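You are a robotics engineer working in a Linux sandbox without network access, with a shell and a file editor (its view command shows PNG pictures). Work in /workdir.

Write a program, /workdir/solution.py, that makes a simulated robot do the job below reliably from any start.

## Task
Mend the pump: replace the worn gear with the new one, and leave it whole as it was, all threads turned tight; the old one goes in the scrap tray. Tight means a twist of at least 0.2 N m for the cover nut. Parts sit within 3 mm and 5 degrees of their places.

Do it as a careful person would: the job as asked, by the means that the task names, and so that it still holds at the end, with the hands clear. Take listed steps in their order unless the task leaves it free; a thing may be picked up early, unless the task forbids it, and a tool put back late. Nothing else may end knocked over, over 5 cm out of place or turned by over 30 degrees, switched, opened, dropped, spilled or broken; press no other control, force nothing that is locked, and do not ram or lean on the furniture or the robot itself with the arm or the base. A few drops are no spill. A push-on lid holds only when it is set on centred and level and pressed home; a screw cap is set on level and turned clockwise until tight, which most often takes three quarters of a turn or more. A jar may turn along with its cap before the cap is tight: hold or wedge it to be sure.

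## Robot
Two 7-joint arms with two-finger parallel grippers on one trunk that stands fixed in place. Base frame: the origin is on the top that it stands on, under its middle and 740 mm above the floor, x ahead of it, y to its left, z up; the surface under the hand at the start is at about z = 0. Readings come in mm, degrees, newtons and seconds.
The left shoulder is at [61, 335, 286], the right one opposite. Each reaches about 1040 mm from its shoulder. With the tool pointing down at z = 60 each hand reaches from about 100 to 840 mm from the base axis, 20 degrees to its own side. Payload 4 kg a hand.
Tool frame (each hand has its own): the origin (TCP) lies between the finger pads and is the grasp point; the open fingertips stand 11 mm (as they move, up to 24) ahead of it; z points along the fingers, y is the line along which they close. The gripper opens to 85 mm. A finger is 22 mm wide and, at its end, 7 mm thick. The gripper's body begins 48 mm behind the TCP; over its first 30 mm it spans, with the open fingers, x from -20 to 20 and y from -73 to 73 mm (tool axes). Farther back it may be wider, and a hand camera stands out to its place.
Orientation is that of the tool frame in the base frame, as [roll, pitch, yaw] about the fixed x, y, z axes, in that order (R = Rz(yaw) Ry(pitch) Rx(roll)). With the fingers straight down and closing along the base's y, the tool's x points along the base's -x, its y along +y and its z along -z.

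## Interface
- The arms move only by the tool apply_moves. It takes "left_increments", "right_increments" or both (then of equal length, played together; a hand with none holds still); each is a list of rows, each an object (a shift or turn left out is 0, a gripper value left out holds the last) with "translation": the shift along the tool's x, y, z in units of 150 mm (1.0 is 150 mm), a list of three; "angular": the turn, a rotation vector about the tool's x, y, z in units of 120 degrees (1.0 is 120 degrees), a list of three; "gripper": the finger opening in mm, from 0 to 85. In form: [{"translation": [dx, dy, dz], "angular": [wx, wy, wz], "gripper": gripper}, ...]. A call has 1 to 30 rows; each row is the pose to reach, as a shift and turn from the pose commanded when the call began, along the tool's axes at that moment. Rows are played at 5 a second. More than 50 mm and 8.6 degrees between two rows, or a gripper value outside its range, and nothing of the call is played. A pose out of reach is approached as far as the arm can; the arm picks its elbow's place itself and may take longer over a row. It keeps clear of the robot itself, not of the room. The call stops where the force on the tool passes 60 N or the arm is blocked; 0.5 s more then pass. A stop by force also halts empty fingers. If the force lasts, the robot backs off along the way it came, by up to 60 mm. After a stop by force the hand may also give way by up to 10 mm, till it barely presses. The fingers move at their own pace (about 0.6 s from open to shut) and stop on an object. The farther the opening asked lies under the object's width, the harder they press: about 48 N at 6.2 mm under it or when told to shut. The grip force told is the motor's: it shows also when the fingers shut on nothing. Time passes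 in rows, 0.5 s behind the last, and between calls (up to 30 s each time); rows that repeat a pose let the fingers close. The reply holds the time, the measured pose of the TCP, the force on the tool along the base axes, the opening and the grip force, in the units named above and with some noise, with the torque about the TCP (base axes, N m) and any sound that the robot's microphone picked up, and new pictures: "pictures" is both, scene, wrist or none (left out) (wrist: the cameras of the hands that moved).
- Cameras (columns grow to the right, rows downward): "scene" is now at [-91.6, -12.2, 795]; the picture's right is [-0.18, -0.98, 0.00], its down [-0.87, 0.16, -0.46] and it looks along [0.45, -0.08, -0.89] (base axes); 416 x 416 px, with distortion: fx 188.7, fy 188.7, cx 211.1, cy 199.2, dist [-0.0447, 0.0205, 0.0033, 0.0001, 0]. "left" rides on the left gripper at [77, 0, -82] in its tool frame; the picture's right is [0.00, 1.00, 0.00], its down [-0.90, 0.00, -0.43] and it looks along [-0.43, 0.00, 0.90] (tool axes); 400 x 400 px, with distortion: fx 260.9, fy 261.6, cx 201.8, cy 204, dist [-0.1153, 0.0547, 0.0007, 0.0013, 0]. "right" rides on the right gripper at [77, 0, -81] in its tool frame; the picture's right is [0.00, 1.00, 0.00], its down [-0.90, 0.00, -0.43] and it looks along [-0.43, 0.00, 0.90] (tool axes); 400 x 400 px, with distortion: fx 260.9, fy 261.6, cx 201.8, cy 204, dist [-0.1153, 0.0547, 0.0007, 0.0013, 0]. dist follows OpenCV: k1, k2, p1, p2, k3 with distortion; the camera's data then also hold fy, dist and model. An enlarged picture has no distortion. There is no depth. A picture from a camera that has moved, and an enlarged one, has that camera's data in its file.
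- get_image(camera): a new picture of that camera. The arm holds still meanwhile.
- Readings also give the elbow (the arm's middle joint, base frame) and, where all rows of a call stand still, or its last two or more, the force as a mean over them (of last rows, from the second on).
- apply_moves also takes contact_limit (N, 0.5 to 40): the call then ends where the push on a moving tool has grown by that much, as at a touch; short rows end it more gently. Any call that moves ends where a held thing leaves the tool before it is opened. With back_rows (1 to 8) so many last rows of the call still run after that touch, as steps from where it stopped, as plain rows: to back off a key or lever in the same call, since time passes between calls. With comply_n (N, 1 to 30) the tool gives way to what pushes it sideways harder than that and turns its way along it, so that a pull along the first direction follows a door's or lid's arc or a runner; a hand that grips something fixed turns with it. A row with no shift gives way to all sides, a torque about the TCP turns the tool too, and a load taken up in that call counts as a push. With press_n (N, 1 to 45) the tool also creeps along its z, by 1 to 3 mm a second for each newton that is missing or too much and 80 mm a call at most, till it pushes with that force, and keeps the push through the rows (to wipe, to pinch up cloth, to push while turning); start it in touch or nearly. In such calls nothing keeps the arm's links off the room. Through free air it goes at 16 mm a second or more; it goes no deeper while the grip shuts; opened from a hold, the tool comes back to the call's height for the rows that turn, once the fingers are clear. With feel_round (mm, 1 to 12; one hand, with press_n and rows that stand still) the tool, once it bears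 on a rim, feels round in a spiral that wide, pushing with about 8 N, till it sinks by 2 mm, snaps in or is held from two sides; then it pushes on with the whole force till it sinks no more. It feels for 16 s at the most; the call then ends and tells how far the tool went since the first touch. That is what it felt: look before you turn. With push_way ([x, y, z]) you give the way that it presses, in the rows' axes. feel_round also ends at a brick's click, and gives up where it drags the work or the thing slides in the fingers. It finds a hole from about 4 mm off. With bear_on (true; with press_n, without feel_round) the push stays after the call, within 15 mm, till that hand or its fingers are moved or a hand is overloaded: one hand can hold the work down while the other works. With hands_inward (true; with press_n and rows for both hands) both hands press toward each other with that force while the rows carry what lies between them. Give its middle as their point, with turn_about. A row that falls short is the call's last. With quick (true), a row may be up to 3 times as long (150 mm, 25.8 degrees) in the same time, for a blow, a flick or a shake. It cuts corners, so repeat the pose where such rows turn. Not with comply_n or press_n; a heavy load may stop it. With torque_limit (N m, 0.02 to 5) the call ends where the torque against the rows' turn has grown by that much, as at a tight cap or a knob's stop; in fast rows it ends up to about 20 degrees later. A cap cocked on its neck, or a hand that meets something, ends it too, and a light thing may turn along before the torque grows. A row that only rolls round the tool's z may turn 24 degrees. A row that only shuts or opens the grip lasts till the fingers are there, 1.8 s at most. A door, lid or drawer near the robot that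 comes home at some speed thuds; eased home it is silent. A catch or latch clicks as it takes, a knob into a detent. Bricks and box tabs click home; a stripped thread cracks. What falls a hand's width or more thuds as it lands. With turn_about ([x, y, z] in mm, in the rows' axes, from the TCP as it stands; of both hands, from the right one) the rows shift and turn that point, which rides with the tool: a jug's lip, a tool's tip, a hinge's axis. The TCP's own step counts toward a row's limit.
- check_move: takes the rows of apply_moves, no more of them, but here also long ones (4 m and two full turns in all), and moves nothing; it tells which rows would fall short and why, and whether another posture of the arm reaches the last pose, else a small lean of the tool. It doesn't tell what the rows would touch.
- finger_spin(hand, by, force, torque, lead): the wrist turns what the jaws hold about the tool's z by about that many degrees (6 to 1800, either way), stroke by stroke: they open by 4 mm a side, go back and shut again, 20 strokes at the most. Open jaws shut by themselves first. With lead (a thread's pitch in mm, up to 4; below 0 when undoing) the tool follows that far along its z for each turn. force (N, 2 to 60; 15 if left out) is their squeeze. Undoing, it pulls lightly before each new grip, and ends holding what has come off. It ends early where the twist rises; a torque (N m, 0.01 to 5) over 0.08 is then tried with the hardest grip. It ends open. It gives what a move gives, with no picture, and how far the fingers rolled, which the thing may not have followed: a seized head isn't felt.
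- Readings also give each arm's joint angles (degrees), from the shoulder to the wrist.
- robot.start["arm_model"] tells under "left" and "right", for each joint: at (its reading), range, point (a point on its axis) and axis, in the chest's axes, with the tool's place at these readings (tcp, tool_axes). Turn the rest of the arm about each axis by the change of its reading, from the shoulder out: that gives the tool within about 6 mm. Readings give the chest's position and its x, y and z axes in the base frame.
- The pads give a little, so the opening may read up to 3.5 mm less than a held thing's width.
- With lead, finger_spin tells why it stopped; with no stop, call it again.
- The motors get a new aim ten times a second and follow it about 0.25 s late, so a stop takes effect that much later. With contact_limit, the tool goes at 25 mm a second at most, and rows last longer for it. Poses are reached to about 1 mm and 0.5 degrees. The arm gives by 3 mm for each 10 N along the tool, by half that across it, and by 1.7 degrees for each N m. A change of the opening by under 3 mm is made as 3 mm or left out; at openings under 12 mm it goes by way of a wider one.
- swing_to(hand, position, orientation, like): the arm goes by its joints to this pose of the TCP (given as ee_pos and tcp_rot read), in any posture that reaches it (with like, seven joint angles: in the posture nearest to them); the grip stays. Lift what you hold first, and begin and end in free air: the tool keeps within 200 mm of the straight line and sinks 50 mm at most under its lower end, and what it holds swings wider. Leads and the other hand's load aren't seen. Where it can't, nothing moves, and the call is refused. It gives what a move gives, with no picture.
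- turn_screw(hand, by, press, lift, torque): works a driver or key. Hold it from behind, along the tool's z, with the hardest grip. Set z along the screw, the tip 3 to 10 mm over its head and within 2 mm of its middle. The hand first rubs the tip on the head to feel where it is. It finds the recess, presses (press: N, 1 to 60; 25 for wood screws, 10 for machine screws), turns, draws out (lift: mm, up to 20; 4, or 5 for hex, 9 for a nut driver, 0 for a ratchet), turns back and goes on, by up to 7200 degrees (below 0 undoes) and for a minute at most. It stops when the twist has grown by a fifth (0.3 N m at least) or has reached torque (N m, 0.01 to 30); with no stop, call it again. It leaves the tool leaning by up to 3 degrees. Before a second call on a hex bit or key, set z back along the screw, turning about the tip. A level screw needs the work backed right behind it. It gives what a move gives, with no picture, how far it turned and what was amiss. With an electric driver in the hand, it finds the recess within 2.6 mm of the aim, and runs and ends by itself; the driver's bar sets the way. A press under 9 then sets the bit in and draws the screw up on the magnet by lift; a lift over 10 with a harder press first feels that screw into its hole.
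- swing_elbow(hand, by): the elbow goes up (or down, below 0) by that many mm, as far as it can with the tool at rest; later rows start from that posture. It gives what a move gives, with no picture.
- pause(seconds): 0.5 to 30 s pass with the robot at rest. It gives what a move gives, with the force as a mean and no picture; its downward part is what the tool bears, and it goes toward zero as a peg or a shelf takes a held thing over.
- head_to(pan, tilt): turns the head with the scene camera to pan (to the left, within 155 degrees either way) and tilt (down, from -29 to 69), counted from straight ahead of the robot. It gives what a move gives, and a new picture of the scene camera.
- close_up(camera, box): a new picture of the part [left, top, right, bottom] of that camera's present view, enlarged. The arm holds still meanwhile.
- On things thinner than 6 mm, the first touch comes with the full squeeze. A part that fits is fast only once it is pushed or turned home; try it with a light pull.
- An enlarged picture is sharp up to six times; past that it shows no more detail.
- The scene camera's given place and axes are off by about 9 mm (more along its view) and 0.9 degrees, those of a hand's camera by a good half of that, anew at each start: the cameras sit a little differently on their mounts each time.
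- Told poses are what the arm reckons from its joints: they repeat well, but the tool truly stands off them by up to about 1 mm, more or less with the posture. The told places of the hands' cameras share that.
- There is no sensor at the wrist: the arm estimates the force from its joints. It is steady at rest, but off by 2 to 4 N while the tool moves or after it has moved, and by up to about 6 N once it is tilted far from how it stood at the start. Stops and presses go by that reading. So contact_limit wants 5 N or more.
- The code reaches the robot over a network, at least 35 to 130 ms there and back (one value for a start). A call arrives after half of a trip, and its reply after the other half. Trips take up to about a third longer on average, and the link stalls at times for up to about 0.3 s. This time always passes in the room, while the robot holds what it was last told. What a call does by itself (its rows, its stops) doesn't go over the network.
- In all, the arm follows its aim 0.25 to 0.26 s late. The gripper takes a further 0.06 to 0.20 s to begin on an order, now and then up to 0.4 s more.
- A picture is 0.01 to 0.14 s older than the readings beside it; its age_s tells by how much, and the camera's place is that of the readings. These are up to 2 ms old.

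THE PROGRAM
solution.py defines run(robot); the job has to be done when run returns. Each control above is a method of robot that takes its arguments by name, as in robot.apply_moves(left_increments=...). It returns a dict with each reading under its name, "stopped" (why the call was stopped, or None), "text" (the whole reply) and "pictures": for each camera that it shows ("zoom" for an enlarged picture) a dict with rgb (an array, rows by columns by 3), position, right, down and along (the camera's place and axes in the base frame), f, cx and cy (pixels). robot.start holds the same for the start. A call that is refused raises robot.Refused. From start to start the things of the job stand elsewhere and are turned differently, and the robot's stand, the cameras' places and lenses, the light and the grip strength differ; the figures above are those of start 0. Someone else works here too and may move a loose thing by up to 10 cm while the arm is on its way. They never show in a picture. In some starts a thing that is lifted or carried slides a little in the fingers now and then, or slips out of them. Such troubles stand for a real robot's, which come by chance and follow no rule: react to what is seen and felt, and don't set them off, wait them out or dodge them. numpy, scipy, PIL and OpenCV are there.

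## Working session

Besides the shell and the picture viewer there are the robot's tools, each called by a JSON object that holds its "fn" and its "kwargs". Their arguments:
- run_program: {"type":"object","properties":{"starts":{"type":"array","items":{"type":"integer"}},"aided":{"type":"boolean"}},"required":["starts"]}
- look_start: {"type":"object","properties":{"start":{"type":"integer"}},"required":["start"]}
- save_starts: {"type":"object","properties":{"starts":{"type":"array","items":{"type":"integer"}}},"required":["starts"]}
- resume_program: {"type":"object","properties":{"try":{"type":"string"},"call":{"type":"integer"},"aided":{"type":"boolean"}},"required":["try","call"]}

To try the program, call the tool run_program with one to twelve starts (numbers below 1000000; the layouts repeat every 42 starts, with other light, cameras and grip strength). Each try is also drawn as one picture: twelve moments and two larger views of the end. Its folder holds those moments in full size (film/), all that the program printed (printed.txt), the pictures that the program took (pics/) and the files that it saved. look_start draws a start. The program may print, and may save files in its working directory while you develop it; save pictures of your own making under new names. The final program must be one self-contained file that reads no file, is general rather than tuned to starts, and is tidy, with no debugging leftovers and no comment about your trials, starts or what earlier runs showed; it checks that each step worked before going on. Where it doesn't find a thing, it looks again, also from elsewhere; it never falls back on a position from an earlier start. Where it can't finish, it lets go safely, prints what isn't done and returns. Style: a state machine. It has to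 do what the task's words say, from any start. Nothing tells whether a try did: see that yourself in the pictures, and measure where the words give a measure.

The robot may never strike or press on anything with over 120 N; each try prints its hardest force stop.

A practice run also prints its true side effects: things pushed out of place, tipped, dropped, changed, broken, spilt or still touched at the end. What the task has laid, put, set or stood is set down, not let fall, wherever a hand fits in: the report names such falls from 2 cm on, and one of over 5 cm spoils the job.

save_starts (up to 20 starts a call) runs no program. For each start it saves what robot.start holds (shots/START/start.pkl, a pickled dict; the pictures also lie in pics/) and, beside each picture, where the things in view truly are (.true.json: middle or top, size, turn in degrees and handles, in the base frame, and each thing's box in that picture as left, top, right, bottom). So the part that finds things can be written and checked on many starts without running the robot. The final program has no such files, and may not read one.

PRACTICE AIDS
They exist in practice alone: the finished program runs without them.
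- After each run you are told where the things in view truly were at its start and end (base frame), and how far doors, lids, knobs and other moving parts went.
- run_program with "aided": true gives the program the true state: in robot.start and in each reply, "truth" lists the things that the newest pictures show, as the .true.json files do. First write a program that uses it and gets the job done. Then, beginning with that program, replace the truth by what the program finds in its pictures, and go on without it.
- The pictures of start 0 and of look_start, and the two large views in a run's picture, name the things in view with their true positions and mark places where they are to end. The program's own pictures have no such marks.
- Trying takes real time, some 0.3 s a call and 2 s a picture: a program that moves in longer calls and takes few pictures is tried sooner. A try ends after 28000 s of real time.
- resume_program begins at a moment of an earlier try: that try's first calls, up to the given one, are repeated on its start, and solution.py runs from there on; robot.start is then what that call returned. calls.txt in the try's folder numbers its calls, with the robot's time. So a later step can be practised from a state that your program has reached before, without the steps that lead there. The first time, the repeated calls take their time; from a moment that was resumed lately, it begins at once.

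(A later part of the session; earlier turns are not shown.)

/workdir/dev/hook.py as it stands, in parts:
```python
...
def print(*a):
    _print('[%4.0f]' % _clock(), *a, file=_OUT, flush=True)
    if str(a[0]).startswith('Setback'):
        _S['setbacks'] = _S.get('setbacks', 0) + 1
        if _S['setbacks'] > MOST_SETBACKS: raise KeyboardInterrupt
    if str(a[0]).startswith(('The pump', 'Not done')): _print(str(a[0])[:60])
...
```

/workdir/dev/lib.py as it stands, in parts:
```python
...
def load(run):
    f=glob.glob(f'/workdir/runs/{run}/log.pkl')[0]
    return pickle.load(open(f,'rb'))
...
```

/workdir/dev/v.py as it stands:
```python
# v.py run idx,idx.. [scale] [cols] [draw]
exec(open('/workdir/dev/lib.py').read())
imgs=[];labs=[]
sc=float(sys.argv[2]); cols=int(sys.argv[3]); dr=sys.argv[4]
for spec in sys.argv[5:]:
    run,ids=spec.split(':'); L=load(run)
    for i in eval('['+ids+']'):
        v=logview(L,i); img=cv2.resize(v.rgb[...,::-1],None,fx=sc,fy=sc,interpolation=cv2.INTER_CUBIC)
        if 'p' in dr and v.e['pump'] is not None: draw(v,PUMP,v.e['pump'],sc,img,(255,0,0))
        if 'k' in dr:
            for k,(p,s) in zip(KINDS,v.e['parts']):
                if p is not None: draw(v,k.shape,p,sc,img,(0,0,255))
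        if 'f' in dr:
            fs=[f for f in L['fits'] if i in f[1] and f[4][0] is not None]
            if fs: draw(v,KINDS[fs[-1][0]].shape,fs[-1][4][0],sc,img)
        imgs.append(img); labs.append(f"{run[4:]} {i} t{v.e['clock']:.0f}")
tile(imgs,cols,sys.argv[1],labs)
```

```bash
cd /workdir; for s in 16 20 23 24 25 28 31 32 34 35 38 40; do echo "=== $s"; grep -v check_move runs/021_start$s/log.txt | grep -E "TEST DROP|Setback|measure" | awk '{k=$0; sub(/^\[ *[0-9]+\] */,"",k); split(k,a," "); if (a[1]=="TEST") {n=0; print; next} n++; if (n<=4) print}' | cut -c1-170; done
```

```text
=== 16
[  50]   measure new gear [218.3 249.2  15. ] True [14, 16] 0.83 [212.5 253.6   0. ] y-20.8 t0.0 err [ 0.5 -1.4 -0.5] dyaw 0.2 ttilt 0
[ 297]   TEST DROP cover [161.7 111.4  84.1]
[ 300] Setback while taking the cover off: the cover left the fingers.
[ 315]   measure cover [ 85.5 114.8  10. ] False [32, 34] 0.28 [106.6 128.4  64.5] y-89.9 t0.3 err [31.5 18.4 64.5] dyaw -22.9 ttilt 180
[ 321]   measure cover [ 70.  109.6  10. ] False [36, 38] 0.46 [106.6 128.4  64.5] y-89.9 t0.3 err [31.5 18.4 64.5] dyaw -22.9 ttilt 180
[ 328]   measure cover [213.  89.  60.] True [40, 42] 0.69 [212.9  88.8  43.3] y-89.9 t1.7 err [137.9 -21.6  43.3] dyaw -22.9 ttilt 180
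=== 20
[  47]   measure new gear [188.6 140.5  15. ] True [14, 16] 0.90 [184.2 139.6   0. ] y-1.8 t0.0 err [ 0.2  0.6 -0.5] dyaw -0.8 ttilt 0
[ 296]   TEST DROP cover [211.9  -9.3  82.8]
[ 300] Setback while taking the cover off: the cover left the fingers.
[ 311]   measure cover [212.1  -9.4  60. ] True [32, 34] 0.81 [213.2  -9.9  50.8] y-90.9 t0.3 err [ 0.2  0.  -0.2] dyaw -0.9 ttilt 0
[ 328]     apply_moves ['contact_limit'] ['stopped in row 5 (right hand): the held thing left the tool; the commanded pose is now the measured one']
[ 328] Setback while taking the cover off: the cover left the fingers.
[ 394]   TEST DROP worn gear [ 251.7 -281.2   64.6]
[ 398] Setback while putting the worn gear into the scrap tray: the worn gear left the fingers.
[ 433]   measure worn gear [  72.7 -245.    15. ] True [59, 67] 0.88 [  92.4 -247.3   29.5] y153.8 t123.8 err [0.6 0.3 1.6] dyaw -13.2 ttilt 124
[ 459] Setback while putting the worn gear into the scrap tray: no hand can take the worn gear.
[ 478]   measure worn gear [  73.8 -249.9   15. ] True [72, 74] 0.90 [  92.7 -247.7   29.5] y153.9 t124.0 err [ 0.9 -0.3  1.5] dyaw -13.1 ttilt 124
=== 23
[  41]   measure new gear [ 210.8 -208.5   15. ] True [16, 18] 0.85 [ 212.9 -205.1    0. ] y-0.5 t0.0 err [-0.1 -0.1 -0.5] dyaw 0.5 ttilt 0
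[ 272]   TEST DROP cover nut [569.8 -88.6 113.9]
[ 275] Setback while laying the cover nuts aside: the cover nut left the fingers.
[ 286]   measure cover nut [604.5 -98.5  50.9] True [29, 31] 0.87 [ 603.9 -104.3    6.8] y-47.8 t72.1 err [-0.7 -0.6 -0. ] dyaw 6.2 ttilt 73
[ 303]   TEST DROP cover [ 509.1 -222.5   25. ]
[ 305] Setback while taking the cover off: the cover left the fingers.
[ 317]   measure cover [ 513.8 -218.1   10. ] True [37, 39] 0.71 [ 510.8 -219.9    0. ] y4.1 t0.0 err [-1.2  0.1  0. ] dyaw 0.1 ttilt 0
[ 329]   measure scrap tray [853.7 -95.2  15. ] True [44, 46] 0.78 [848.9 -98.1  -0. ] y0.0 t0.0 err [-1.1 -1.1 -0. ] dyaw 0.0 ttilt 0
[ 341]   TEST DROP worn gear [655.8 -75.9  80.5]
[ 344] Setback while putting the worn gear into the scrap tray: the worn gear left the fingers.
[ 354]   measure worn gear [702.3 -16.   15. ] True [51, 53] 0.85 [692.3  -2.   29.7] y-142.2 t123.6 err [-2.  -0.1  1.8] dyaw 2.8 ttilt 124
[ 393] Setback while putting the new gear in: the new gear is no longer where it was.
[ 403]   measure new gear [ 233.8 -276.2   15. ] True [69, 71] 0.90 [ 233.3 -274.6    0. ] y-5.7 t0.0 err [-0.7 -0.6 -0.5] dyaw 0.3 ttilt 0
[ 423]   TEST DROP new gear [ 300.6 -215.4   54.9]
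[ 426] Setback while putting the new gear in: the new gear left the fingers.
[ 436]   measure new gear [ 289.4 -227.6   15. ] True [80, 82] 0.90 [ 289.7 -227.6    0. ] y-3.3 t0.0 err [-0.3 -0.6 -0.5] dyaw -0.3 ttilt 0
[ 482]   TEST DROP cover nut [494.4  32.4  54.8]
[ 485] Setback while putting the cover nuts on: the cover nut left the fingers.
[ 496]   measure cover nut [492.6  33.2  15. ] True [102, 104] 0.84 [492.9  33.1  -0. ] y-45.0 t0.0 err [-1.1 -0.9 -0.5] dyaw -3.0 ttilt 0
[ 536]   measure cover nut [540.6  19.3  15. ] True [116, 118] 0.92 [531.2   6.    5.6] y-41.7 t71.5 err [-1.1 -0.7 -1.1] dyaw 2.3 ttilt 71
[ 560]   measure cover nut [465.5  34.7  15. ] True [124, 126] 0.81 [456.   20.8   6.6] y-40.4 t70.6 err [-0.7 -0.7  0. ] dyaw 2.6 ttilt 71
=== 24
[  50]   measure new gear [235.8 397.8  15. ] True [14, 16] 0.87 [236.4 386.4  -0. ] y-23.6 t0.0 err [-0.6 -0.6 -0.5] dyaw -0.6 ttilt 0
[ 161]   TEST DROP cover nut [346.7 -22.1 134.6]
[ 166] Setback while laying the cover nuts aside: the cover nut left the fingers.
[ 174]   measure cover nut [404.4 -58.1  15. ] True [21, 23] 0.83 [408.1 -59.   25.8] y165.0 t179.1 err [-0.1  0.9 -1.7] dyaw -6.0 ttilt 180
[ 305]   TEST DROP cover [332.6  47.9  19.5]
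[ 307] Setback while taking the cover off: the cover left the fingers.
[ 322]   measure cover [336.9  48.3  10. ] True [34, 36] 0.78 [332.7  48.7  -0. ] y-90.7 t0.0 err [-1.3  0.7 -0. ] dyaw -0.7 ttilt 0
[ 336]   measure scrap tray [ 208.4 -357.1   15. ] True [41, 43] 0.93 [ 201.9 -349.2    0. ] y89.6 t0.0 err [-1.1  0.8  0. ] dyaw -0.4 ttilt 0
[ 348]   TEST DROP worn gear [212.7 -25.3  52.6]
[ 352] Setback while putting the worn gear into the scrap tray: the worn gear left the fingers.
[ 361]   measure worn gear [210.9 -25.3  50.9] True [48, 50] 0.78 [212.4 -24.4  24.7] y-78.4 t0.5 err [-0.7  0.5 -0.8] dyaw -7.4 ttilt 0
[ 415]   TEST DROP new gear [213.1 138.9  25. ]
[ 418] Setback while putting the new gear in: the new gear left the fingers.
[ 428]   measure new gear [213.9 138.7  15. ] True [66, 68] 0.90 [212.7 137.8  -0. ] y-31.5 t0.0 err [-0.3 -2.2 -0.5] dyaw -0.5 ttilt 0
[ 467]   TEST DROP cover [211.5  -9.7  76.5]
[ 469] Setback while putting the cover on: the cover left the fingers.
[ 482]   measure cover [211.5  -9.8  60. ] True [84, 86] 0.75 [212.1  -8.9  51.2] y-90.3 t0.3 err [-0.9  0.1  0.2] dyaw -0.3 ttilt 0
[ 482] Setback while putting the cover nuts on: no hand can take the cover nut.
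[ 492]   measure cover nut [407.3 -58.4  15. ] True [89, 91] 0.86 [407.3 -59.5  26.4] y165.0 t179.2 err [-0.9  0.7 -1.1] dyaw -6.0 ttilt 180
=== 25
[  53]   measure new gear [ 79.  177.7  15. ] True [14, 16] 0.85 [ 96.3 184.5   0. ] y-64.3 t0.0 err [ 0.3 -0.5 -0.5] dyaw -0.3 ttilt 0
[ 170]   TEST DROP cover nut [355.2 155.7 124.3]
[ 174] Setback while laying the cover nuts aside: the cover nut left the fingers.
[ 183]   measure cover nut [422.5 172.5  15. ] True [21, 23] 0.80 [424.7 172.8  26.4] y150.0 t178.1 err [ 1.1  0.1 -1.1] dyaw -6.0 ttilt 180
[ 290]   TEST DROP cover nut [397.2  83.  134.1]
[ 295] Setback while laying the cover nuts aside: the cover nut left the fingers.
[ 307]   measure cover nut [420.1 165.3  15. ] False [28, 30] 0.00 [412.3  79.1 137.4] y-159.5 t0.2 err [-11.6 -93.9 136.9] dyaw -0.5 ttilt 180
[ 329]   measure cover nut [382.1 166.2  15. ] False [34, 36] 0.00 [412.3  79.1 137.4] y-159.5 t0.2 err [-11.6 -93.9 136.9] dyaw -0.5 ttilt 180
[ 338]   measure cover nut [194.6 -74.5  15. ] True [38, 40] 0.81 [226.2 -82.2   5.2] y-132.3 t69.6 err [ 0.5 -1.4 -1.1] dyaw 1.7 ttilt 71
[ 356]   TEST DROP cover [383.3  65.    3. ]
[ 376]   measure scrap tray [ 247.9 -195.2   15. ] True [50, 52] 1.00 [ 252.7 -200.2    0. ] y-90.0 t0.0 err [-0.3 -0.2  0. ] dyaw 0.0 ttilt 0
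[ 391]   TEST DROP worn gear [294.1  -4.9  83.1]
[ 394] Setback while putting the worn gear into the scrap tray: the worn gear left the fingers.
[ 405]   measure worn gear [ 268.1 -106.5   15. ] True [57, 59] 0.87 [ 266.2 -119.3    3.7] y-77.2 t42.8 err [ 0.9 -0.9  0.5] dyaw -0.2 ttilt 43
[ 442]   TEST DROP new gear [206.1 153.5  86.2]
[ 446] Setback while putting the new gear in: the new gear left the fingers.
[ 458]   measure new gear [113.7 189.5  15. ] True [74, 76] 0.81 [117.9 207.8  29.7] y-34.4 t124.3 err [0.5 1.2 1.6] dyaw 5.6 ttilt 124
[ 495]   measure new gear [141.8 107.   15. ] True [85, 87] 0.89 [145.6 119.7   3.9] y30.8 t40.9 err [ 0.8 -0.9  1.1] dyaw -8.2 ttilt 41
[ 555] Setback while putting the cover on: the fingers shut at 0 mm, not at 28 mm.
[ 581]   TEST DROP cover [294.  130.8  96.9]
[ 584] Setback while putting the cover on: the cover left the fingers.
[ 596]   measure cover [263.4 139.9  60. ] True [116, 118] 0.67 [262.9 139.6  42.6] y-90.0 t0.5 err [-178.2   17.5   42.6] dyaw 27.0 ttilt 180
[ 608] Setback while putting the cover on: the fingers shut at 0 mm, not at 28 mm.
[ 621]   measure cover [263.4 140.3  60. ] True [123, 125] 1.00 [268.7 143.3   0. ] y-90.1 t0.0 err [-172.3   21.3    0. ] dyaw 26.9 ttilt 180
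=== 28
[  48]   measure new gear [291.9 207.8  15. ] True [14, 16] 0.89 [302.2 210.2   0. ] y3.3 t0.0 err [-0.8 -0.8 -0.5] dyaw 0.3 ttilt 0
[ 270]   TEST DROP cover nut [269.3 -11.4 117.5]
[ 273] Setback while laying the cover nuts aside: the cover nut left the fingers.
[ 283]   measure cover nut [272.  -12.5  15. ] True [26, 28] 0.82 [273.6 -12.7  -0. ] y-135.0 t0.0 err [-0.4 -0.7 -0.5] dyaw 6.0 ttilt 0
[ 296]   TEST DROP cover [212.9  38.7  78. ]
[ 299] Setback while taking the cover off: the cover left the fingers.
[ 310]   measure cover [212.2  39.1  60. ] True [34, 36] 1.00 [207.   39.1   0. ] y-90.1 t0.0 err [ -6.   -0.9 -51. ] dyaw -0.1 ttilt 0
[ 319] Setback while taking the cover off: no hand can take the cover.
[ 328]   measure cover [212.2  39.1  60. ] True [41, 43] 1.00 [207.   39.1   0. ] y-90.1 t0.0 err [ -6.   -0.9 -51. ] dyaw -0.1 ttilt 0
=== 31
[  53]   measure new gear [244.5 253.9  15. ] True [14, 16] 0.87 [240.4 240.7  -0. ] y3.8 t0.0 err [ 0.4 -0.3 -0.5] dyaw -0.2 ttilt 0
[ 172] Setback while laying the cover nuts aside: the cover nut left the fingers.
[ 182]   measure cover nut [338.3 163.7  15. ] True [22, 24] 0.78 [352.1 156.4   7.4] y-125.7 t71.4 err [ 0.5 -0.1  0.7] dyaw -3.7 ttilt 71
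[ 292]   TEST DROP cover nut [335.4  48.5 120.5]
[ 296] Setback while laying the cover nuts aside: the cover nut left the fingers.
[ 307]   measure cover nut [329.5  48.7  15. ] True [29, 31] 0.87 [331.4  48.4  -0. ] y-135.0 t0.0 err [ 0.4  0.4 -0.5] dyaw -6.0 ttilt 0
[ 319]   TEST DROP cover [262.1  89.2  77.5]
[ 322] Setback while taking the cover off: the cover left the fingers.
[ 333]   measure cover [261.8  89.7  60. ] True [37, 39] 0.84 [263.4  89.9  51.3] y-90.6 t0.3 err [ 0.4 -0.1  0.3] dyaw -0.6 ttilt 0
[ 377]   measure scrap tray [ 258.1 -252.4   15. ] True [49, 51] 1.00 [ 252.5 -249.7    0. ] y89.6 t0.0 err [-0.5  0.3  0. ] dyaw -0.4 ttilt 0
[ 388]   TEST DROP worn gear [299.7 -91.2  77.9]
[ 392] Setback while putting the worn gear into the scrap tray: the worn gear left the fingers.
[ 402]   measure worn gear [ 379.  -135.2   15. ] True [56, 58] 0.86 [ 366.1 -145.8   29.5] y-102.7 t124.0 err [-0.1 -0.4  1.5] dyaw 13.3 ttilt 124
[ 438]   TEST DROP new gear [262.2 101.8  96. ]
[ 441] Setback while putting the new gear in: the new gear left the fingers.
[ 493]   measure new gear [ 307.1 -847.3   15. ] False [93, 95] 0.18 [262.3  74.5 103.4] y35.7 t0.1 err [ 533.3 -351.5  848.9] dyaw 6.7 ttilt 124
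[ 528]   measure new gear [ 234.2 -229.8   15. ] False [93, 95] 0.18 [262.3  74.5 103.4] y35.7 t0.1 
[ 540]   measure new gear [ 323.7 -872.9   15. ] False [112, 114] 0.23 [262.3  74.5 103.4] y35.7 t0.1 
=== 32
[  49]   measure new gear [157.6  84.9  15. ] True [14, 16] 0.87 [148.7  71.8   0. ] y5.1 t0.0 err [ 0.7 -0.2 -0.5] dyaw 0.1 ttilt 0
[ 277]   TEST DROP cover nut [263.2  93.6  98. ]
[ 281] Setback while undoing the cover nuts: the cover nut left the fingers.
[ 294]   measure cover nut [267.3  93.1  50.9] True [26, 28] 0.92 [263.1  93.8  64.1] y-90.1 t0.7 err [ 0.3 -0.2 -1.4] dyaw 1.9 ttilt 0
[ 358]   TEST DROP cover [128.8 184.8  55. ]
[ 362] Setback while taking the cover off: the cover left the fingers.
[ 374]   measure cover [135.4 182.4  10. ] True [39, 41] 0.75 [132.5 182.9  -0. ] y-90.3 t0.0 err [ 0.5 -0.1 -0. ] dyaw -0.3 ttilt 0
[ 389]   measure scrap tray [ 257.8 -205.4   15. ] True [46, 48] 1.00 [ 252.6 -200.     0. ] y89.9 t0.0 err [-0.4 -0.   0. ] dyaw -0.1 ttilt 0
[ 403]     apply_moves [] ['stopped in row 6 (right hand): the held thing left the tool; the commanded pose is now the measured one']
[ 448]   TEST DROP new gear [148.6  72.2  55. ]
[ 451] Setback while putting the new gear in: the new gear left the fingers.
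[ 461]   measure new gear [139.1  68.2  15. ] True [70, 72] 0.83 [150.7  76.5   3.6] y-23.1 t42.5 err [1.1 0.7 0.5] dyaw -16.1 ttilt 43
=== 34
[  41]   measure new gear [263.6 -25.4  15. ] True [15, 17] 0.88 [280.5 -44.7   0. ] y6.1 t0.0 err [ 0.5  0.3 -0.5] dyaw 0.1 ttilt 0
[ 269]   TEST DROP cover nut [ 554.8 -174.5  120.6]
[ 272] Setback while laying the cover nuts aside: the cover nut left the fingers.
[ 282]   measure cover nut [ 504.  -226.8   15. ] True [27, 29] 0.89 [ 503.  -228.5   26. ] y45.0 t178.7 err [-0.2  0.3 -1.5] dyaw 3.0 ttilt 180
[ 294]   TEST DROP cover [510.  -87.4  82.4]
[ 297] Setback while taking the cover off: the cover left the fingers.
[ 310]   measure cover [510.5 -86.7  60. ] True [35, 37] 0.84 [509.8 -87.3  51.5] y-0.0 t0.5 err [-0.3 -0.4  0.5] dyaw -0.0 ttilt 0
[ 354]   measure scrap tray [851.3 -98.2  15. ] True [47, 49] 0.91 [849.7 -96.8  -0. ] y-0.0 t0.0 err [-0.3  0.2 -0. ] dyaw -0.0 ttilt 0
[ 363]   TEST DROP worn gear [524.8 -87.7  51.7]
[ 366] Setback while putting the worn gear into the scrap tray: the worn gear left the fingers.
[ 376]   measure worn gear [526.7 -87.3  50.9] True [54, 56] 0.92 [525.  -87.   63.4] y-53.4 t179.5 err [ 0.1 -0.1 -5.1] dyaw -0.4 ttilt 0
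[ 392] Setback while putting the worn gear into the scrap tray: the fingers shut at 54 mm, not at 35 mm.
[ 402]   measure worn gear [526.8 -86.9  50.9] True [61, 63] 0.92 [525.3 -86.6  62.6] y-53.3 t178.5 err [ 0.2 -0.2 -5.9] dyaw -0.3 ttilt 0
[ 535]   TEST DROP new gear [371.2 -42.2  73.8]
[ 538] Setback while putting the new gear in: the new gear left the fingers.
[ 548]   measure new gear [461.5 -20.1  15. ] True [99, 101] 0.88 [454.  -35.7  30.3] y162.9 t124.7 err [-0.1 -0.4  2.1] dyaw 10.9 ttilt 125
[ 584]   measure new gear [343.7 -48.   15. ] True [110, 112] 0.76 [337.7 -68.3  19.5] y160.2 t89.6 err [ 1.  -0.1  1.6] dyaw 0.2 ttilt 90
[ 644]   TEST DROP cover [ 585.1 -191.2  127.2]
[ 648] Setback while putting the cover on: the cover left the fingers.
[ 659]   measure cover [ 592.6 -193.    10. ] True [134, 136] 0.63 [ 593.  -193.9    0. ] y-146.9 t0.0 err [ 1.   0.1 -4. ] dyaw 0.1 ttilt 9
[ 696] Setback while putting the cover nuts on: no hand can take the cover nut.
[ 705]   measure cover nut [ 502.8 -227.5   15. ] True [151, 153] 0.89 [ 503.3 -228.5   27. ] y45.0 t178.7 err [ 0.1  0.3 -0.5] dyaw 3.0 ttilt 180
=== 35
[  49]   measure new gear [180.2 271.8  15. ] True [14, 16] 0.89 [176. 264.   0.] y-9.9 t0.0 err [ 0.  -1.  -0.5] dyaw 0.1 ttilt 0
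[ 278]   TEST DROP cover nut [316.7  51.1 127.4]
[ 282] Setback while laying the cover nuts aside: the cover nut left the fingers.
[ 293]   measure cover nut [309.3  51.3  15. ] True [26, 28] 0.93 [310.7  52.4  -0. ] y-150.0 t0.0 err [ 0.7  0.4 -0.5] dyaw 1.0 ttilt 0
[ 309]   TEST DROP cover [106.6 128.5  64.8]
[ 312] Setback while taking the cover off: the cover left the fingers.
[ 324]   measure cover [115.3 128.9  10. ] True [34, 36] 0.63 [118. 129.   0.] y-92.0 t0.0 err [ 1. -1. -4.] dyaw -0.0 ttilt 9
[ 338]   measure scrap tray [ 206.4 -256.1   15. ] True [41, 43] 1.00 [ 203.1 -251.2    0. ] y-90.0 t0.0 err [ 0.1 -1.2  0. ] dyaw 0.0 ttilt 0
[ 350]   TEST DROP worn gear [246.2 -18.8  89.1]
[ 352] Setback while putting the worn gear into the scrap tray: the worn gear left the fingers.
[ 363]   measure worn gear [ 177.6 -115.6   15. ] True [48, 50] 0.87 [ 169.4 -125.3    4.2] y-72.0 t44.0 err [-0.2 -0.6  0.7] dyaw 1.0 ttilt 43
[ 403]   TEST DROP new gear [201.8 168.9  79.3]
[ 406] Setback while putting the new gear in: the new gear left the fingers.
[ 416]   measure new gear [209.5 184.   50.9] True [65, 67] 0.88 [205.  186.7   4.4] y-10.2 t42.4 err [ 1.6 -1.   1.3] dyaw -6.2 ttilt 43
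[ 473] Setback while putting the cover on: the fingers shut at 0 mm, not at 28 mm.
[ 487]   measure cover [ 98.7 199.8  10. ] True [89, 91] 0.81 [ 97.9 198.2   0. ] y-85.6 t0.0 err [-0.1  0.2  0. ] dyaw 0.4 ttilt 0
=== 38
[  42]   measure new gear [ 217. -231.   15.] True [16, 18] 0.90 [ 218.4 -237.2    0. ] y-58.6 t0.0 err [-0.6  0.8 -0.5] dyaw -0.6 ttilt 0
[ 160]   TEST DROP cover nut [459.6 -75.9 110.8]
[ 164] Setback while laying the cover nuts aside: the cover nut left the fingers.
[ 173]   measure cover nut [460.4 -78.2  50.9] True [23, 25] 0.93 [460.5 -76.2  58.8] y-45.0 t0.7 err [ 0.3 -0.3 -0.7] dyaw -4.0 ttilt 0
[ 190] Setback while laying the cover nuts aside: the cover nut cannot be brought to the free place.
[ 210]   measure cover nut [466.8 -69.1  50.9] True [32, 34] 0.91 [468.1 -67.5  58.2] y-30.0 t0.9 err [-1.1  1.4 -1.3] dyaw -2.0 ttilt 0
=== 40
[  51]   measure new gear [195. 333.  15.] True [14, 16] 0.90 [176.8 317.9   0. ] y-23.3 t0.0 err [-0.2 -1.1 -0.5] dyaw -0.3 ttilt 0
[ 283]     apply_moves [] ['heard: thud', 'stopped in row 10 (right hand): the held thing left the tool; the commanded pose is now the measured one']
[ 283] Setback while laying the cover nuts aside: the cover nut left the fingers.
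[ 294]   measure cover nut [ 286.5 -114.1   15. ] True [26, 28] 0.84 [ 299.8 -108.2    6. ] y170.2 t69.6 err [-1.   0.3 -0.3] dyaw -2.8 ttilt 71
[ 305]   TEST DROP cover [211.6  88.5  83. ]
[ 308] Setback while taking the cover off: the cover left the fingers.
[ 320]   measure cover [211.1  90.1  60. ] True [34, 36] 0.69 [212.2  92.9   0. ] y-90.1 t0.0 err [ -0.8   2.9 -51. ] dyaw -0.1 ttilt 0
[ 327] Setback while taking the cover off: no hand can take the cover.
[ 336]   measure cover [211.1  90.1  60. ] True [41, 43] 0.86 [212.1  89.7  51.4] y-90.1 t0.2 err [-0.9 -0.3  0.4] dyaw -0.1 ttilt 0
[ 378]   TEST DROP worn gear [212.5  74.2  58.2]
[ 381] Setback while putting the worn gear into the scrap tray: the worn gear left the fingers.
[ 390]   measure worn gear [211.   74.2  50.9] True [60, 62] 0.85 [212.1  74.1  25.1] y-66.1 t0.3 err [-0.8 -1.  -0.4] dyaw 5.9 ttilt 0
[ 437]   TEST DROP new gear [197.2 240.1  25. ]
[ 439] Setback while putting the new gear in: the new gear left the fingers.
[ 449]   measure new gear [198.9 239.4  15. ] True [78, 80] 0.85 [197.2 239.    0. ] y-31.4 t0.0 err [-0.8 -1.  -0.5] dyaw -0.4 ttilt 0
[ 485]     apply_moves [] ['stopped in row 2 (right hand): the held thing left the tool; the commanded pose is now the measured one']
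[ 485] Setback while putting the cover on: the cover left the fingers.
[ 544]   TEST DROP cover nut [ 300.  -109.3   55.2]
[ 547] Setback while putting the cover nuts on: the cover nut left the fingers.
[ 558]   measure cover nut [ 300.5 -119.6   15. ] True [114, 116] 0.81 [ 309.6 -107.5   13.7] y139.0 t90.8 err [-0.7 -0.1  0.5] dyaw -3.0 ttilt 90
[ 580]   measure cover nut [240.1 -61.2  15. ] True [122, 124] 0.87 [245.3 -47.4   7.2] y-153.7 t71.5 err [-1.1 -0.4  0.5] dyaw -6.7 ttilt 71
[ 608]     apply_moves [] ['stopped in row 2 (right hand): the held thing left the tool; the commanded pose is now the measured one']
```

```bash
cd /workdir; for s in 28 35 38; do echo "=== $s"; done; echo; grep -v check_move runs/021_start28/log.txt | sed -n '/TEST DROP cover \[/,$p' | head -22 | cut -c1-170; echo ...; tail -12 runs/021_start28/log.txt | cut -c1-170;  echo ==== 35; sed -n '/FIT_COVER/,$p' runs/021_start35/log.txt | head -24 | cut -c1-200; echo ==== 38; sed -n '/TEST DROP/,$p' runs/021_start38/log.txt | head -40 | cut -c1-200
```

```text
=== 28
=== 35
=== 38

[ 296]   TEST DROP cover [212.9  38.7  78. ]
[ 299] Setback while taking the cover off: the cover left the fingers.
[ 310]   measure cover [212.2  39.1  60. ] True [34, 36] 1.00 [207.   39.1   0. ] y-90.1 t0.0 err [ -6.   -0.9 -51. ] dyaw -0.1 ttilt 0
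[ 315]   spot cover [ 77.3 144.2] view 37
[ 315]   take cover None 2
[ 319]   spot cover [362.1 -36. ] view 38
[ 319]   take cover None 2
[ 319] Setback while taking the cover off: no hand can take the cover.
[ 328]   measure cover [212.2  39.1  60. ] True [41, 43] 1.00 [207.   39.1   0. ] y-90.1 t0.0 err [ -6.   -0.9 -51. ] dyaw -0.1 ttilt 0
[ 333]   spot cover [ 77.3 144.2] view 44
[ 333]   take cover None 2
[ 336]   spot cover [362.1 -36. ] view 45
[ 336]   take cover None 2
[ 336] Setback while taking the cover off: no hand can take the cover.
[ 346]   measure cover [212.2  39.1  60. ] True [48, 50] 1.00 [207.2  39.1   0. ] y-90.1 t0.0 err [ -5.8  -0.9 -51. ] dyaw -0.1 ttilt 0
[ 351]   spot cover [ 77.3 144.2] view 51
[ 351]   take cover None 2
[ 354]   spot cover [362.1 -51. ] view 52
[ 354]   take cover None 2
[ 354] Setback while taking the cover off: no hand can take the cover.
[ 364]   measure cover [212.2  39.1  60. ] True [55, 57] 1.00 [207.2  39.1   0. ] y-90.1 t0.0 err [ -5.8  -0.9 -51. ] dyaw -0.1 ttilt 0
[ 368]   spot cover [ 77.3 144.2] view 58
...
[ 480]   take cover None 2
[ 483]   spot cover [362.1 -51. ] view 101
[ 483]   take cover None 2
[ 483] Setback while taking the cover off: no hand can take the cover.
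[ 493]   measure cover [212.2  39.1  60. ] True [104, 106] 1.00 [207.5  39.1   0. ] y-90.1 t0.0 err [ -5.5  -0.9 -51. ] dyaw -0.1 ttilt 0
[ 499]   spot cover [ 77.3 144.2] view 107
[ 499]   take cover None 2
[ 503]   spot cover [362.1 -36. ] view 108
[ 503]   take cover None 2
[ 503] Setback while taking the cover off: no hand can take the cover.
[ 509] Not done: taking the cover off; finding the worn gear; putting the worn gear into the scrap tray; putting the new gear in; putting the cover on; putting the cover 
[ 509] cpu 95 s, 109 pictures
==== 35
[ 466] FIT_COVER 0 call 325
[ 468]   check cover [86] 0.65 [117.4 128.1   0. ] y-91.9 t0.0 err [ 0.4 -1.9 -4. ] dyaw 0.1 ttilt 9
[ 473] Setback while putting the cover on: the fingers shut at 0 mm, not at 28 mm.
[ 487]   measure cover [ 98.7 199.8  10. ] True [89, 91] 0.81 [ 97.9 198.2   0. ] y-85.6 t0.0 err [-0.1  0.2  0. ] dyaw 0.4 ttilt 0
[ 487]   take cover None 2
[ 490]   spot cover [ 18.3 150.2] view 92
[ 490]   take cover None 1
[ 490] Setback while putting the cover on: no hand can take the cover.
[ 501]   measure cover [102.5 197.7  10. ] True [95, 97] 0.81 [ 97.5 197.6  -0. ] y-85.7 t0.0 err [-0.5 -0.4 -0. ] dyaw 0.3 ttilt 0
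[ 501]   take cover None 2
[ 506]   spot cover [ 33.3 135.2] view 98
[ 506]   take cover None 1
[ 506] Setback while putting the cover on: no hand can take the cover.
[ 518]   measure cover [ 98.1 199.3  10. ] True [101, 103] 0.82 [ 97.3 198.    0. ] y-85.7 t0.0 err [-0.7 -0.   0. ] dyaw 0.3 ttilt 0
[ 518]   take cover None 2
[ 523]   spot cover [ 33.3 135.2] view 104
[ 523]   take cover None 1
[ 523] Setback while putting the cover on: no hand can take the cover.
[ 534]   measure cover [ 99.4 198.9  10. ] True [107, 109] 0.82 [ 97.6 197.8   0. ] y-85.7 t0.0 err [-0.4 -0.2  0. ] dyaw 0.3 ttilt 0
[ 534]   take cover None 2
[ 539]   spot cover [ 33.3 135.2] view 110
[ 539]   take cover None 1
[ 539] Setback while putting the cover on: no hand can take the cover.
[ 550]   measure cover [ 98.4 197.8  10. ] True [113, 115] 0.81 [ 97.4 197.7  -0. ] y-85.7 t0.0 err [-0.6 -0.3 -0. ] dyaw 0.3 ttilt 0
==== 38
[ 160]   TEST DROP cover nut [459.6 -75.9 110.8]
[ 164] Setback while laying the cover nuts aside: the cover nut left the fingers.
[ 173]   measure cover nut [460.4 -78.2  50.9] True [23, 25] 0.93 [460.5 -76.2  58.8] y-45.0 t0.7 err [ 0.3 -0.3 -0.7] dyaw -4.0 ttilt 0
[ 177]   spot cover nut [494.6  19.3] view 26
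[ 183]   check cover nut [28] 0.91 [457.7 -75.6  58.8] y-45.0 t0.0 err [-2.3  0.4 -0.7] dyaw -4.0 ttilt 0
[ 190]   take cover nut ('right', 'lean 1 gap 26.3') 21
[ 190]    check_move: row 2, 3, 4, 5, 6 (row 2: joint 1 at its end (1 is at the shoulder); short by 7.0 mm and 1.0 degrees; another posture of the arm reaches the last pose
[ 190]    check_move: row 6, 7, 8, 9, 10, 11, 12, 13, 14 (row 6: joint 1 at its end (1 is at the shoulder); short by 6.0 mm and 4.0 degrees; another posture of the arm reac
[ 190]    check_move: row 6, 7, 8, 9, 10, 11, 12, 13, 14, 15 (row 6: joint 1 at its end (1 is at the shoulder); short by 5.0 mm and 3.0 degrees; another posture of the arm 
[ 190] Setback while laying the cover nuts aside: the cover nut cannot be brought to the free place.
[ 196]    check_move: row 5, 6, 7, 8 (row 5: joint 1 at its end (1 is at the shoulder); short by 10.0 mm and 6.0 degrees; another posture of the arm reaches the last pose)
[ 198]   spot cover nut [494.2  19.1] view 29
[ 198]    check_move: row 4, 5, 6, 7, 8, 9, 10 (row 4: joint 1 at its end (1 is at the shoulder); short by 12.0 mm and 6.0 degrees; another posture of the arm reaches the l
[ 198]    check_move: row 6, 7, 8, 9, 10, 11, 12, 13, 14 (row 6: joint 1 at its end (1 is at the shoulder); short by 11.0 mm and 7.0 degrees; another posture of the arm rea
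[ 198]    check_move: row 7, 8, 9, 10, 11, 12, 13, 14, 15, 16, 17, 18, 19 (row 7: joint 1 at its end (1 is at the shoulder); short by 4.0 mm and 3.0 degrees; another postur
[ 210]   measure cover nut [466.8 -69.1  50.9] True [32, 34] 0.91 [468.1 -67.5  58.2] y-30.0 t0.9 err [-1.1  1.4 -1.3] dyaw -2.0 ttilt 0
[ 216]   spot cover nut [494.2  19.1] view 35
[ 219]   check cover nut [37] 0.92 [467.  -66.7  58.2] y-29.9 t0.0 err [-2.   2.3 -1.3] dyaw -1.9 ttilt 0
[ 226]   take cover nut ('right', 'lean 1 gap 24.8') 21
[ 226]    check_move: row 2, 3, 4, 5 (row 2: joint 1 at its end (1 is at the shoulder); short by 26.0 mm and 3.0 degrees; another posture of the arm reaches the last pose)
[ 226]    check_move: row 6, 7, 8, 9, 10, 11, 12, 13, 14 (row 6: joint 1 at its end (1 is at the shoulder); short by 8.0 mm and 7.0 degrees; another posture of the arm reac
[ 226]    check_move: row 10, 11, 12, 13, 14, 15, 16, 17, 18, 19, 20, 21, 22, 23, 24, 25 (row 10: joint 1 at its end (1 is at the shoulder); short by 6.0 mm and 8.0 degrees
[ 226] Setback while laying the cover nuts aside: the cover nut cannot be brought to the free place.
[ 232]    check_move: row 2, 3, 4, 5, 6 (row 2: joint 1 at its end (1 is at the shoulder); short by 21.0 mm and 5.0 degrees; another posture of the arm reaches the last pos
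[ 235]   spot cover nut [494.3  19.6] view 38
[ 235]    check_move: row 1, 2, 3, 4, 5, 6 (row 1: joint 1 at its end (1 is at the shoulder); short by 13.0 mm and 3.0 degrees; another posture of the arm reaches the last 
[ 235]    check_move: row 2, 3, 4, 5, 6, 7, 8, 9, 10, 11, 12, 13, 14 (row 2: joint 1 at its end (1 is at the shoulder); short by 3.0 mm and 3.0 degrees; another posture of 
[ 235]    check_move: row 4, 5, 6, 7, 8, 9, 10, 11, 12, 13, 14, 15, 16, 17, 18, 19, 20, 21, 22, 23, 24, 25 (row 4: joint 1 at its end (1 is at the shoulder); short by 6.0 m
[ 249]    check_move: row 1, 2, 3, 4, 5, 6 (row 1: joint 1 at its end (1 is at the shoulder); short by 15.0 mm and 2.0 degrees; another posture of the arm reaches the last 
[ 250]   measure cover nut [428.9 -42.   50.9] True [41, 43] 0.96 [428.3 -42.9   7.2] y0.0 t1.4 err [-1.   0.1 -1.3] dyaw -1.0 ttilt 0
[ 257]   spot cover nut [479.3  19.7] view 44
[ 260]   check cover nut [46] 0.94 [427.1 -42.9   7.2] y0.0 t0.0 err [-1.9  0.1 -1.3] dyaw -1.0 ttilt 0
[ 268]   take cover nut ('right', 'lean 1 gap 26.6') 1863
[ 268]    check_move: row 1, 2, 3, 4, 5 (row 1: joint 1 at its end (1 is at the shoulder); short by 21.0 mm and 4.0 degrees; another posture of the arm reaches the last pos
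[ 268]    check_move: row 2, 3, 4, 5, 6, 7, 8, 9, 10, 11, 12, 13 (row 2: joint 1 at its end (1 is at the shoulder); short by 5.0 mm and 4.0 degrees; another posture of the 
[ 268]    check_move: row 2, 3, 4, 5, 6, 7, 8, 9, 10, 11, 12, 13, 14, 15, 16 (row 2: joint 1 at its end (1 is at the shoulder); short by 4.0 mm and 3.0 degrees; another pos
[ 268] Setback while laying the cover nuts aside: the cover nut cannot be brought to the free place.
[ 274]    check_move: row 1, 2, 3, 4, 5 (row 1: joint 1 at its end (1 is at the shoulder); short by 18.0 mm and 5.0 degrees; another posture of the arm reaches the last pos
[ 276]   spot cover nut [493.9  18.4] view 47
[ 276]    check_move: row 2, 3, 4, 5, 6, 7, 8 (row 2: joint 1 at its end (1 is at the shoulder); short by 20.0 mm and 7.0 degrees; another posture of the arm reaches the la
```

```bash
cd /workdir; python3 dev/v.py /tmp/a.png 1 4 f 021_start16:31,32,33,34 021_start25:157,158,159,160 021_start24:20,21,22,23 021_start35:33,34,35,36
```

```text
(no output)
```

View /tmp/a.png

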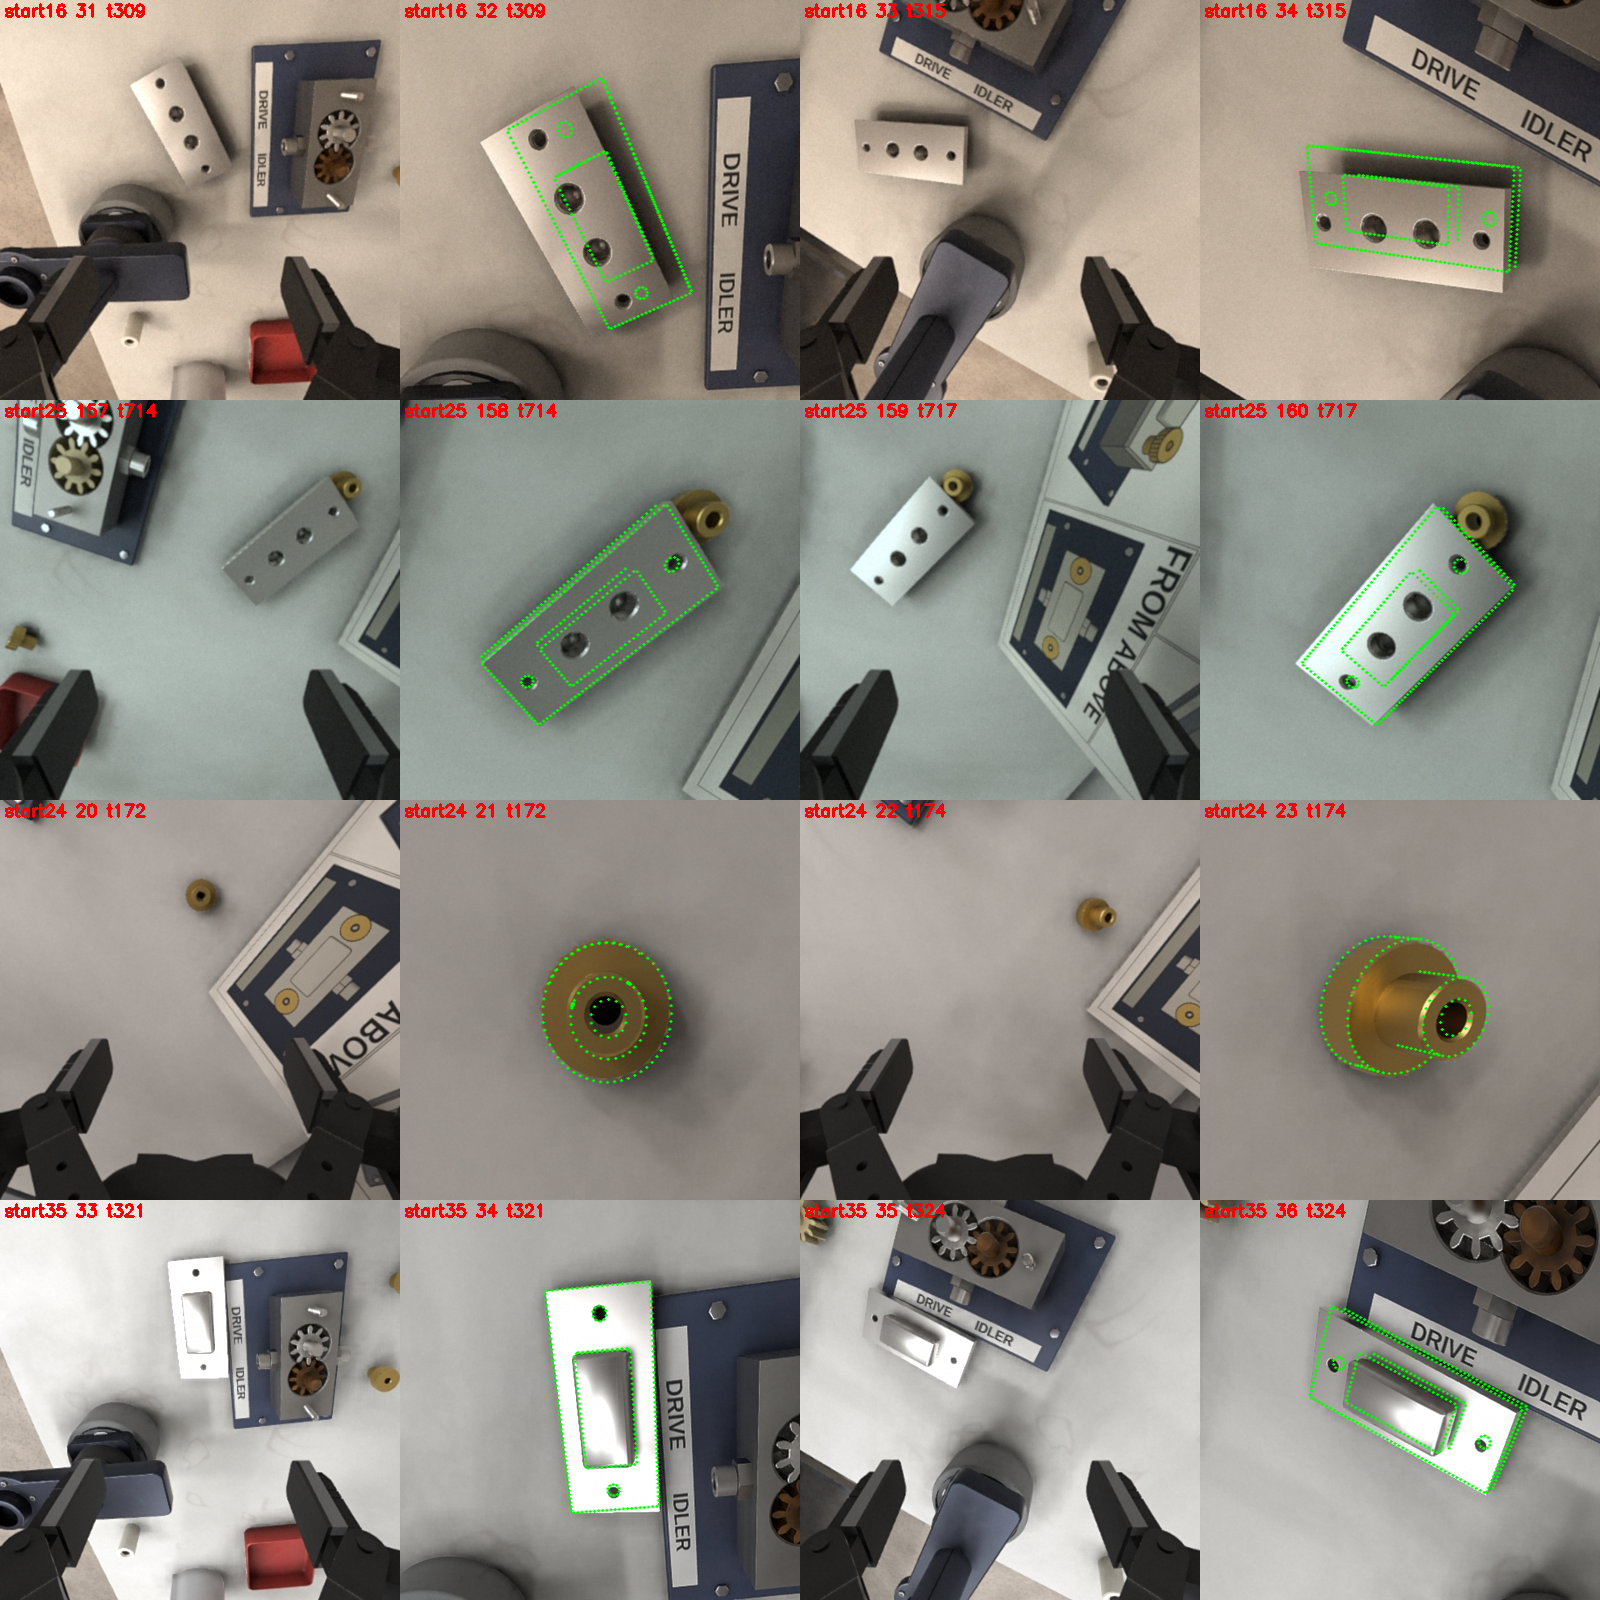

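```bash
cd /workdir; python3 - <<'E'
import pickle,numpy as np
np.set_printoptions(precision=1,suppress=True,linewidth=200)
s=pickle.load(open('shots/38/start.pkl','rb'))
for side in('left','right'):
    m=s['arm_model'][side]
    print(side,{k:np.array(v).tolist() for k,v in m.items()})
print(s['right_joint angles'],s['left_joint angles'],s['right_ee_pos'],s['left_ee_pos'])
E
head -30 runs/021_start38/calls.txt | cut -c1-250; sed -n 1,22p runs/021_start38/log.txt | cut -c1-330; grep -c "joint 1" runs/0{19,20,21}_*/log.txt | grep -v ":0"
```

```text
left {'at': [26.84, 13.31, -16.63, 84.12, 3.7, 83.13, 136.54], 'range': [[-175.0, 175.0], [-126.0, 126.0], [-175.0, 175.0], [2.0, 145.0], [-175.0, 175.0], [-117.0, 117.0], [-175.0, 175.0]], 'point': [[60.0, 330.0, -128.3], [62.4, 334.8, 0.0], [108.5, 318.6, 204.8], [147.4, 292.1, 409.9], [293.2, 145.0, 385.4], [369.3, 72.5, 372.7], [369.0, 72.2, 205.2]], 'axis': [[0.0, 0.0, -1.0], [0.4515, 0.8923, 0.0], [0.2054, -0.104, 0.9731], [0.6811, 0.7293, -0.0659], [0.7202, -0.6834, -0.1198], [0.6882, 0.7255, -0.0019], [-0.0015, -0.0012, -1.0]], 'slides': [False, False, False, False, False, False, False], 'tcp': [368.8, 72.0, 63.2], 'tool_axes': [[-1.0, 0.0005, 0.0015], [0.0005, 1.0, -0.0012], [-0.0015, -0.0012, -1.0]]}
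right {'at': [109.96, -32.07, 64.01, 100.47, 28.54, 94.29, 132.63], 'range': [[-175.0, 175.0], [-126.0, 126.0], [-175.0, 175.0], [2.0, 145.0], [-175.0, 175.0], [-117.0, 117.0], [-175.0, 175.0]], 'point': [[60.0, -330.0, -128.3], [65.1, -328.2, 0.0], [109.2, -431.0, 178.3], [143.0, -532.4, 359.6], [279.1, -375.4, 378.2], [350.3, -297.4, 386.2], [350.0, -297.2, 218.7]], 'axis': [[0.0, 0.0, 1.0], [-0.9399, -0.3413, 0.0], [-0.1813, 0.4991, -0.8474], [-0.6719, 0.5664, 0.4773], [-0.6732, -0.7356, -0.0748], [-0.7378, 0.6751, 0.0011], [0.0009, -0.0007, 1.0]], 'slides': [False, False, False, False, False, False, False], 'tcp': [349.9, -297.1, 76.7], 'tool_axes': [[-1.0, -0.003, 0.0009], [-0.003, 1.0, 0.0007], [-0.0009, 0.0007, -1.0]]}
[110.0, -32.1, 64.0, 100.5, 28.5, 94.3, 132.6] [26.8, 13.3, -16.6, 84.1, 3.7, 83.1, 136.5] [349.9, -297.1, 362.4] [368.9, 72.0, 348.7]
1 1.3 s apply_moves
2 2.0 s apply_moves
3 7.2 s apply_moves
4 12.4 s apply_moves
5 13.6 s head_to
6 13.7 s get_image
7 13.8 s close_up
8 16.5 s head_to
9 16.6 s get_image
10 16.7 s close_up
11 16.8 s close_up
12 16.9 s close_up
13 17.3 s check_move
14 21.0 s apply_moves
15 21.1 s get_image
16 21.2 s close_up
17 22.1 s check_move
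18 25.4 s apply_moves
19 25.5 s get_image
20 25.6 s close_up
21 26.6 s check_move
22 29.7 s apply_moves
23 29.8 s get_image
24 29.9 s close_up
25 31.6 s apply_moves
26 34.4 s apply_moves
27 35.4 s head_to
28 35.5 s get_image
29 35.6 s close_up
30 35.7 s close_up
[   0] SURVEY 0 call None
[  16]   survey pump [512.5 -78.    0. ] y0.1 t0.0 leaflet [625.5 192.1  -0. ] y-6.8 t0.0 tray [861.6 -87.5   0. ] y0.0 t0.0 right
[  16] MEASURE_PUMP 0 call 12
[  30]   calibrate right [-1.3  3.4  8. ] [-0.16, 0.59, 0.38] pump [508.7 -85.1   0. ] y-0.3 t0.0
[  30] FIND_NEW_GEAR 0 call 24
[  42]   measure new gear [ 217. -231.   15.] True [16, 18] 0.90 [ 218.4 -237.2    0. ] y-58.6 t0.0 err [-0.6  0.8 -0.5] dyaw -0.6 ttilt 0
[  42] UNDO_NUT 0 call 38
[  42]    check_move: row 19, 20 (row 19: joint 1, 7 at its end (1 is at the shoulder); short by 3.0 mm and 2.0 degrees; another posture of the arm reaches the last pose)
[  56]   check cover nut [20] 0.88 [463.  -85.4  60. ] y-0.3 t0.0 err [-1.   1.6  0.5] dyaw -0.3 ttilt 0
[ 154]   free? True err [-1.   1.6  0.6] dyaw 6.7 ttilt 0
[ 160] PARK_NUT 0 call 80
[ 160]   TEST DROP cover nut [459.6 -75.9 110.8]
[ 164] Setback while laying the cover nuts aside: the cover nut left the fingers.
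[ 173]   measure cover nut [460.4 -78.2  50.9] True [23, 25] 0.93 [460.5 -76.2  58.8] y-45.0 t0.7 err [ 0.3 -0.3 -0.7] dyaw -4.0 ttilt 0
[ 177]   spot cover nut [494.6  19.3] view 26
[ 183]   check cover nut [28] 0.91 [457.7 -75.6  58.8] y-45.0 t0.0 err [-2.3  0.4 -0.7] dyaw -4.0 ttilt 0
[ 190]   take cover nut ('right', 'lean 1 gap 26.3') 21
[ 190]    check_move: row 2, 3, 4, 5, 6 (row 2: joint 1 at its end (1 is at the shoulder); short by 7.0 mm and 1.0 degrees; another posture of the arm reaches the last pose
[ 190]    check_move: row 6, 7, 8, 9, 10, 11, 12, 13, 14 (row 6: joint 1 at its end (1 is at the shoulder); short by 6.0 mm and 4.0 degrees; another posture of the arm reac
[ 190]    check_move: row 6, 7, 8, 9, 10, 11, 12, 13, 14, 15 (row 6: joint 1 at its end (1 is at the shoulder); short by 5.0 mm and 3.0 degrees; another posture of the arm 
[ 190] Setback while laying the cover nuts aside: the cover nut cannot be brought to the free place.
[ 196]    check_move: row 5, 6, 7, 8 (row 5: joint 1 at its end (1 is at the shoulder); short by 10.0 mm and 6.0 degrees; another posture of the arm reaches the last pose)
runs/020_start9/log.txt:5
runs/021_start38/log.txt:86
```

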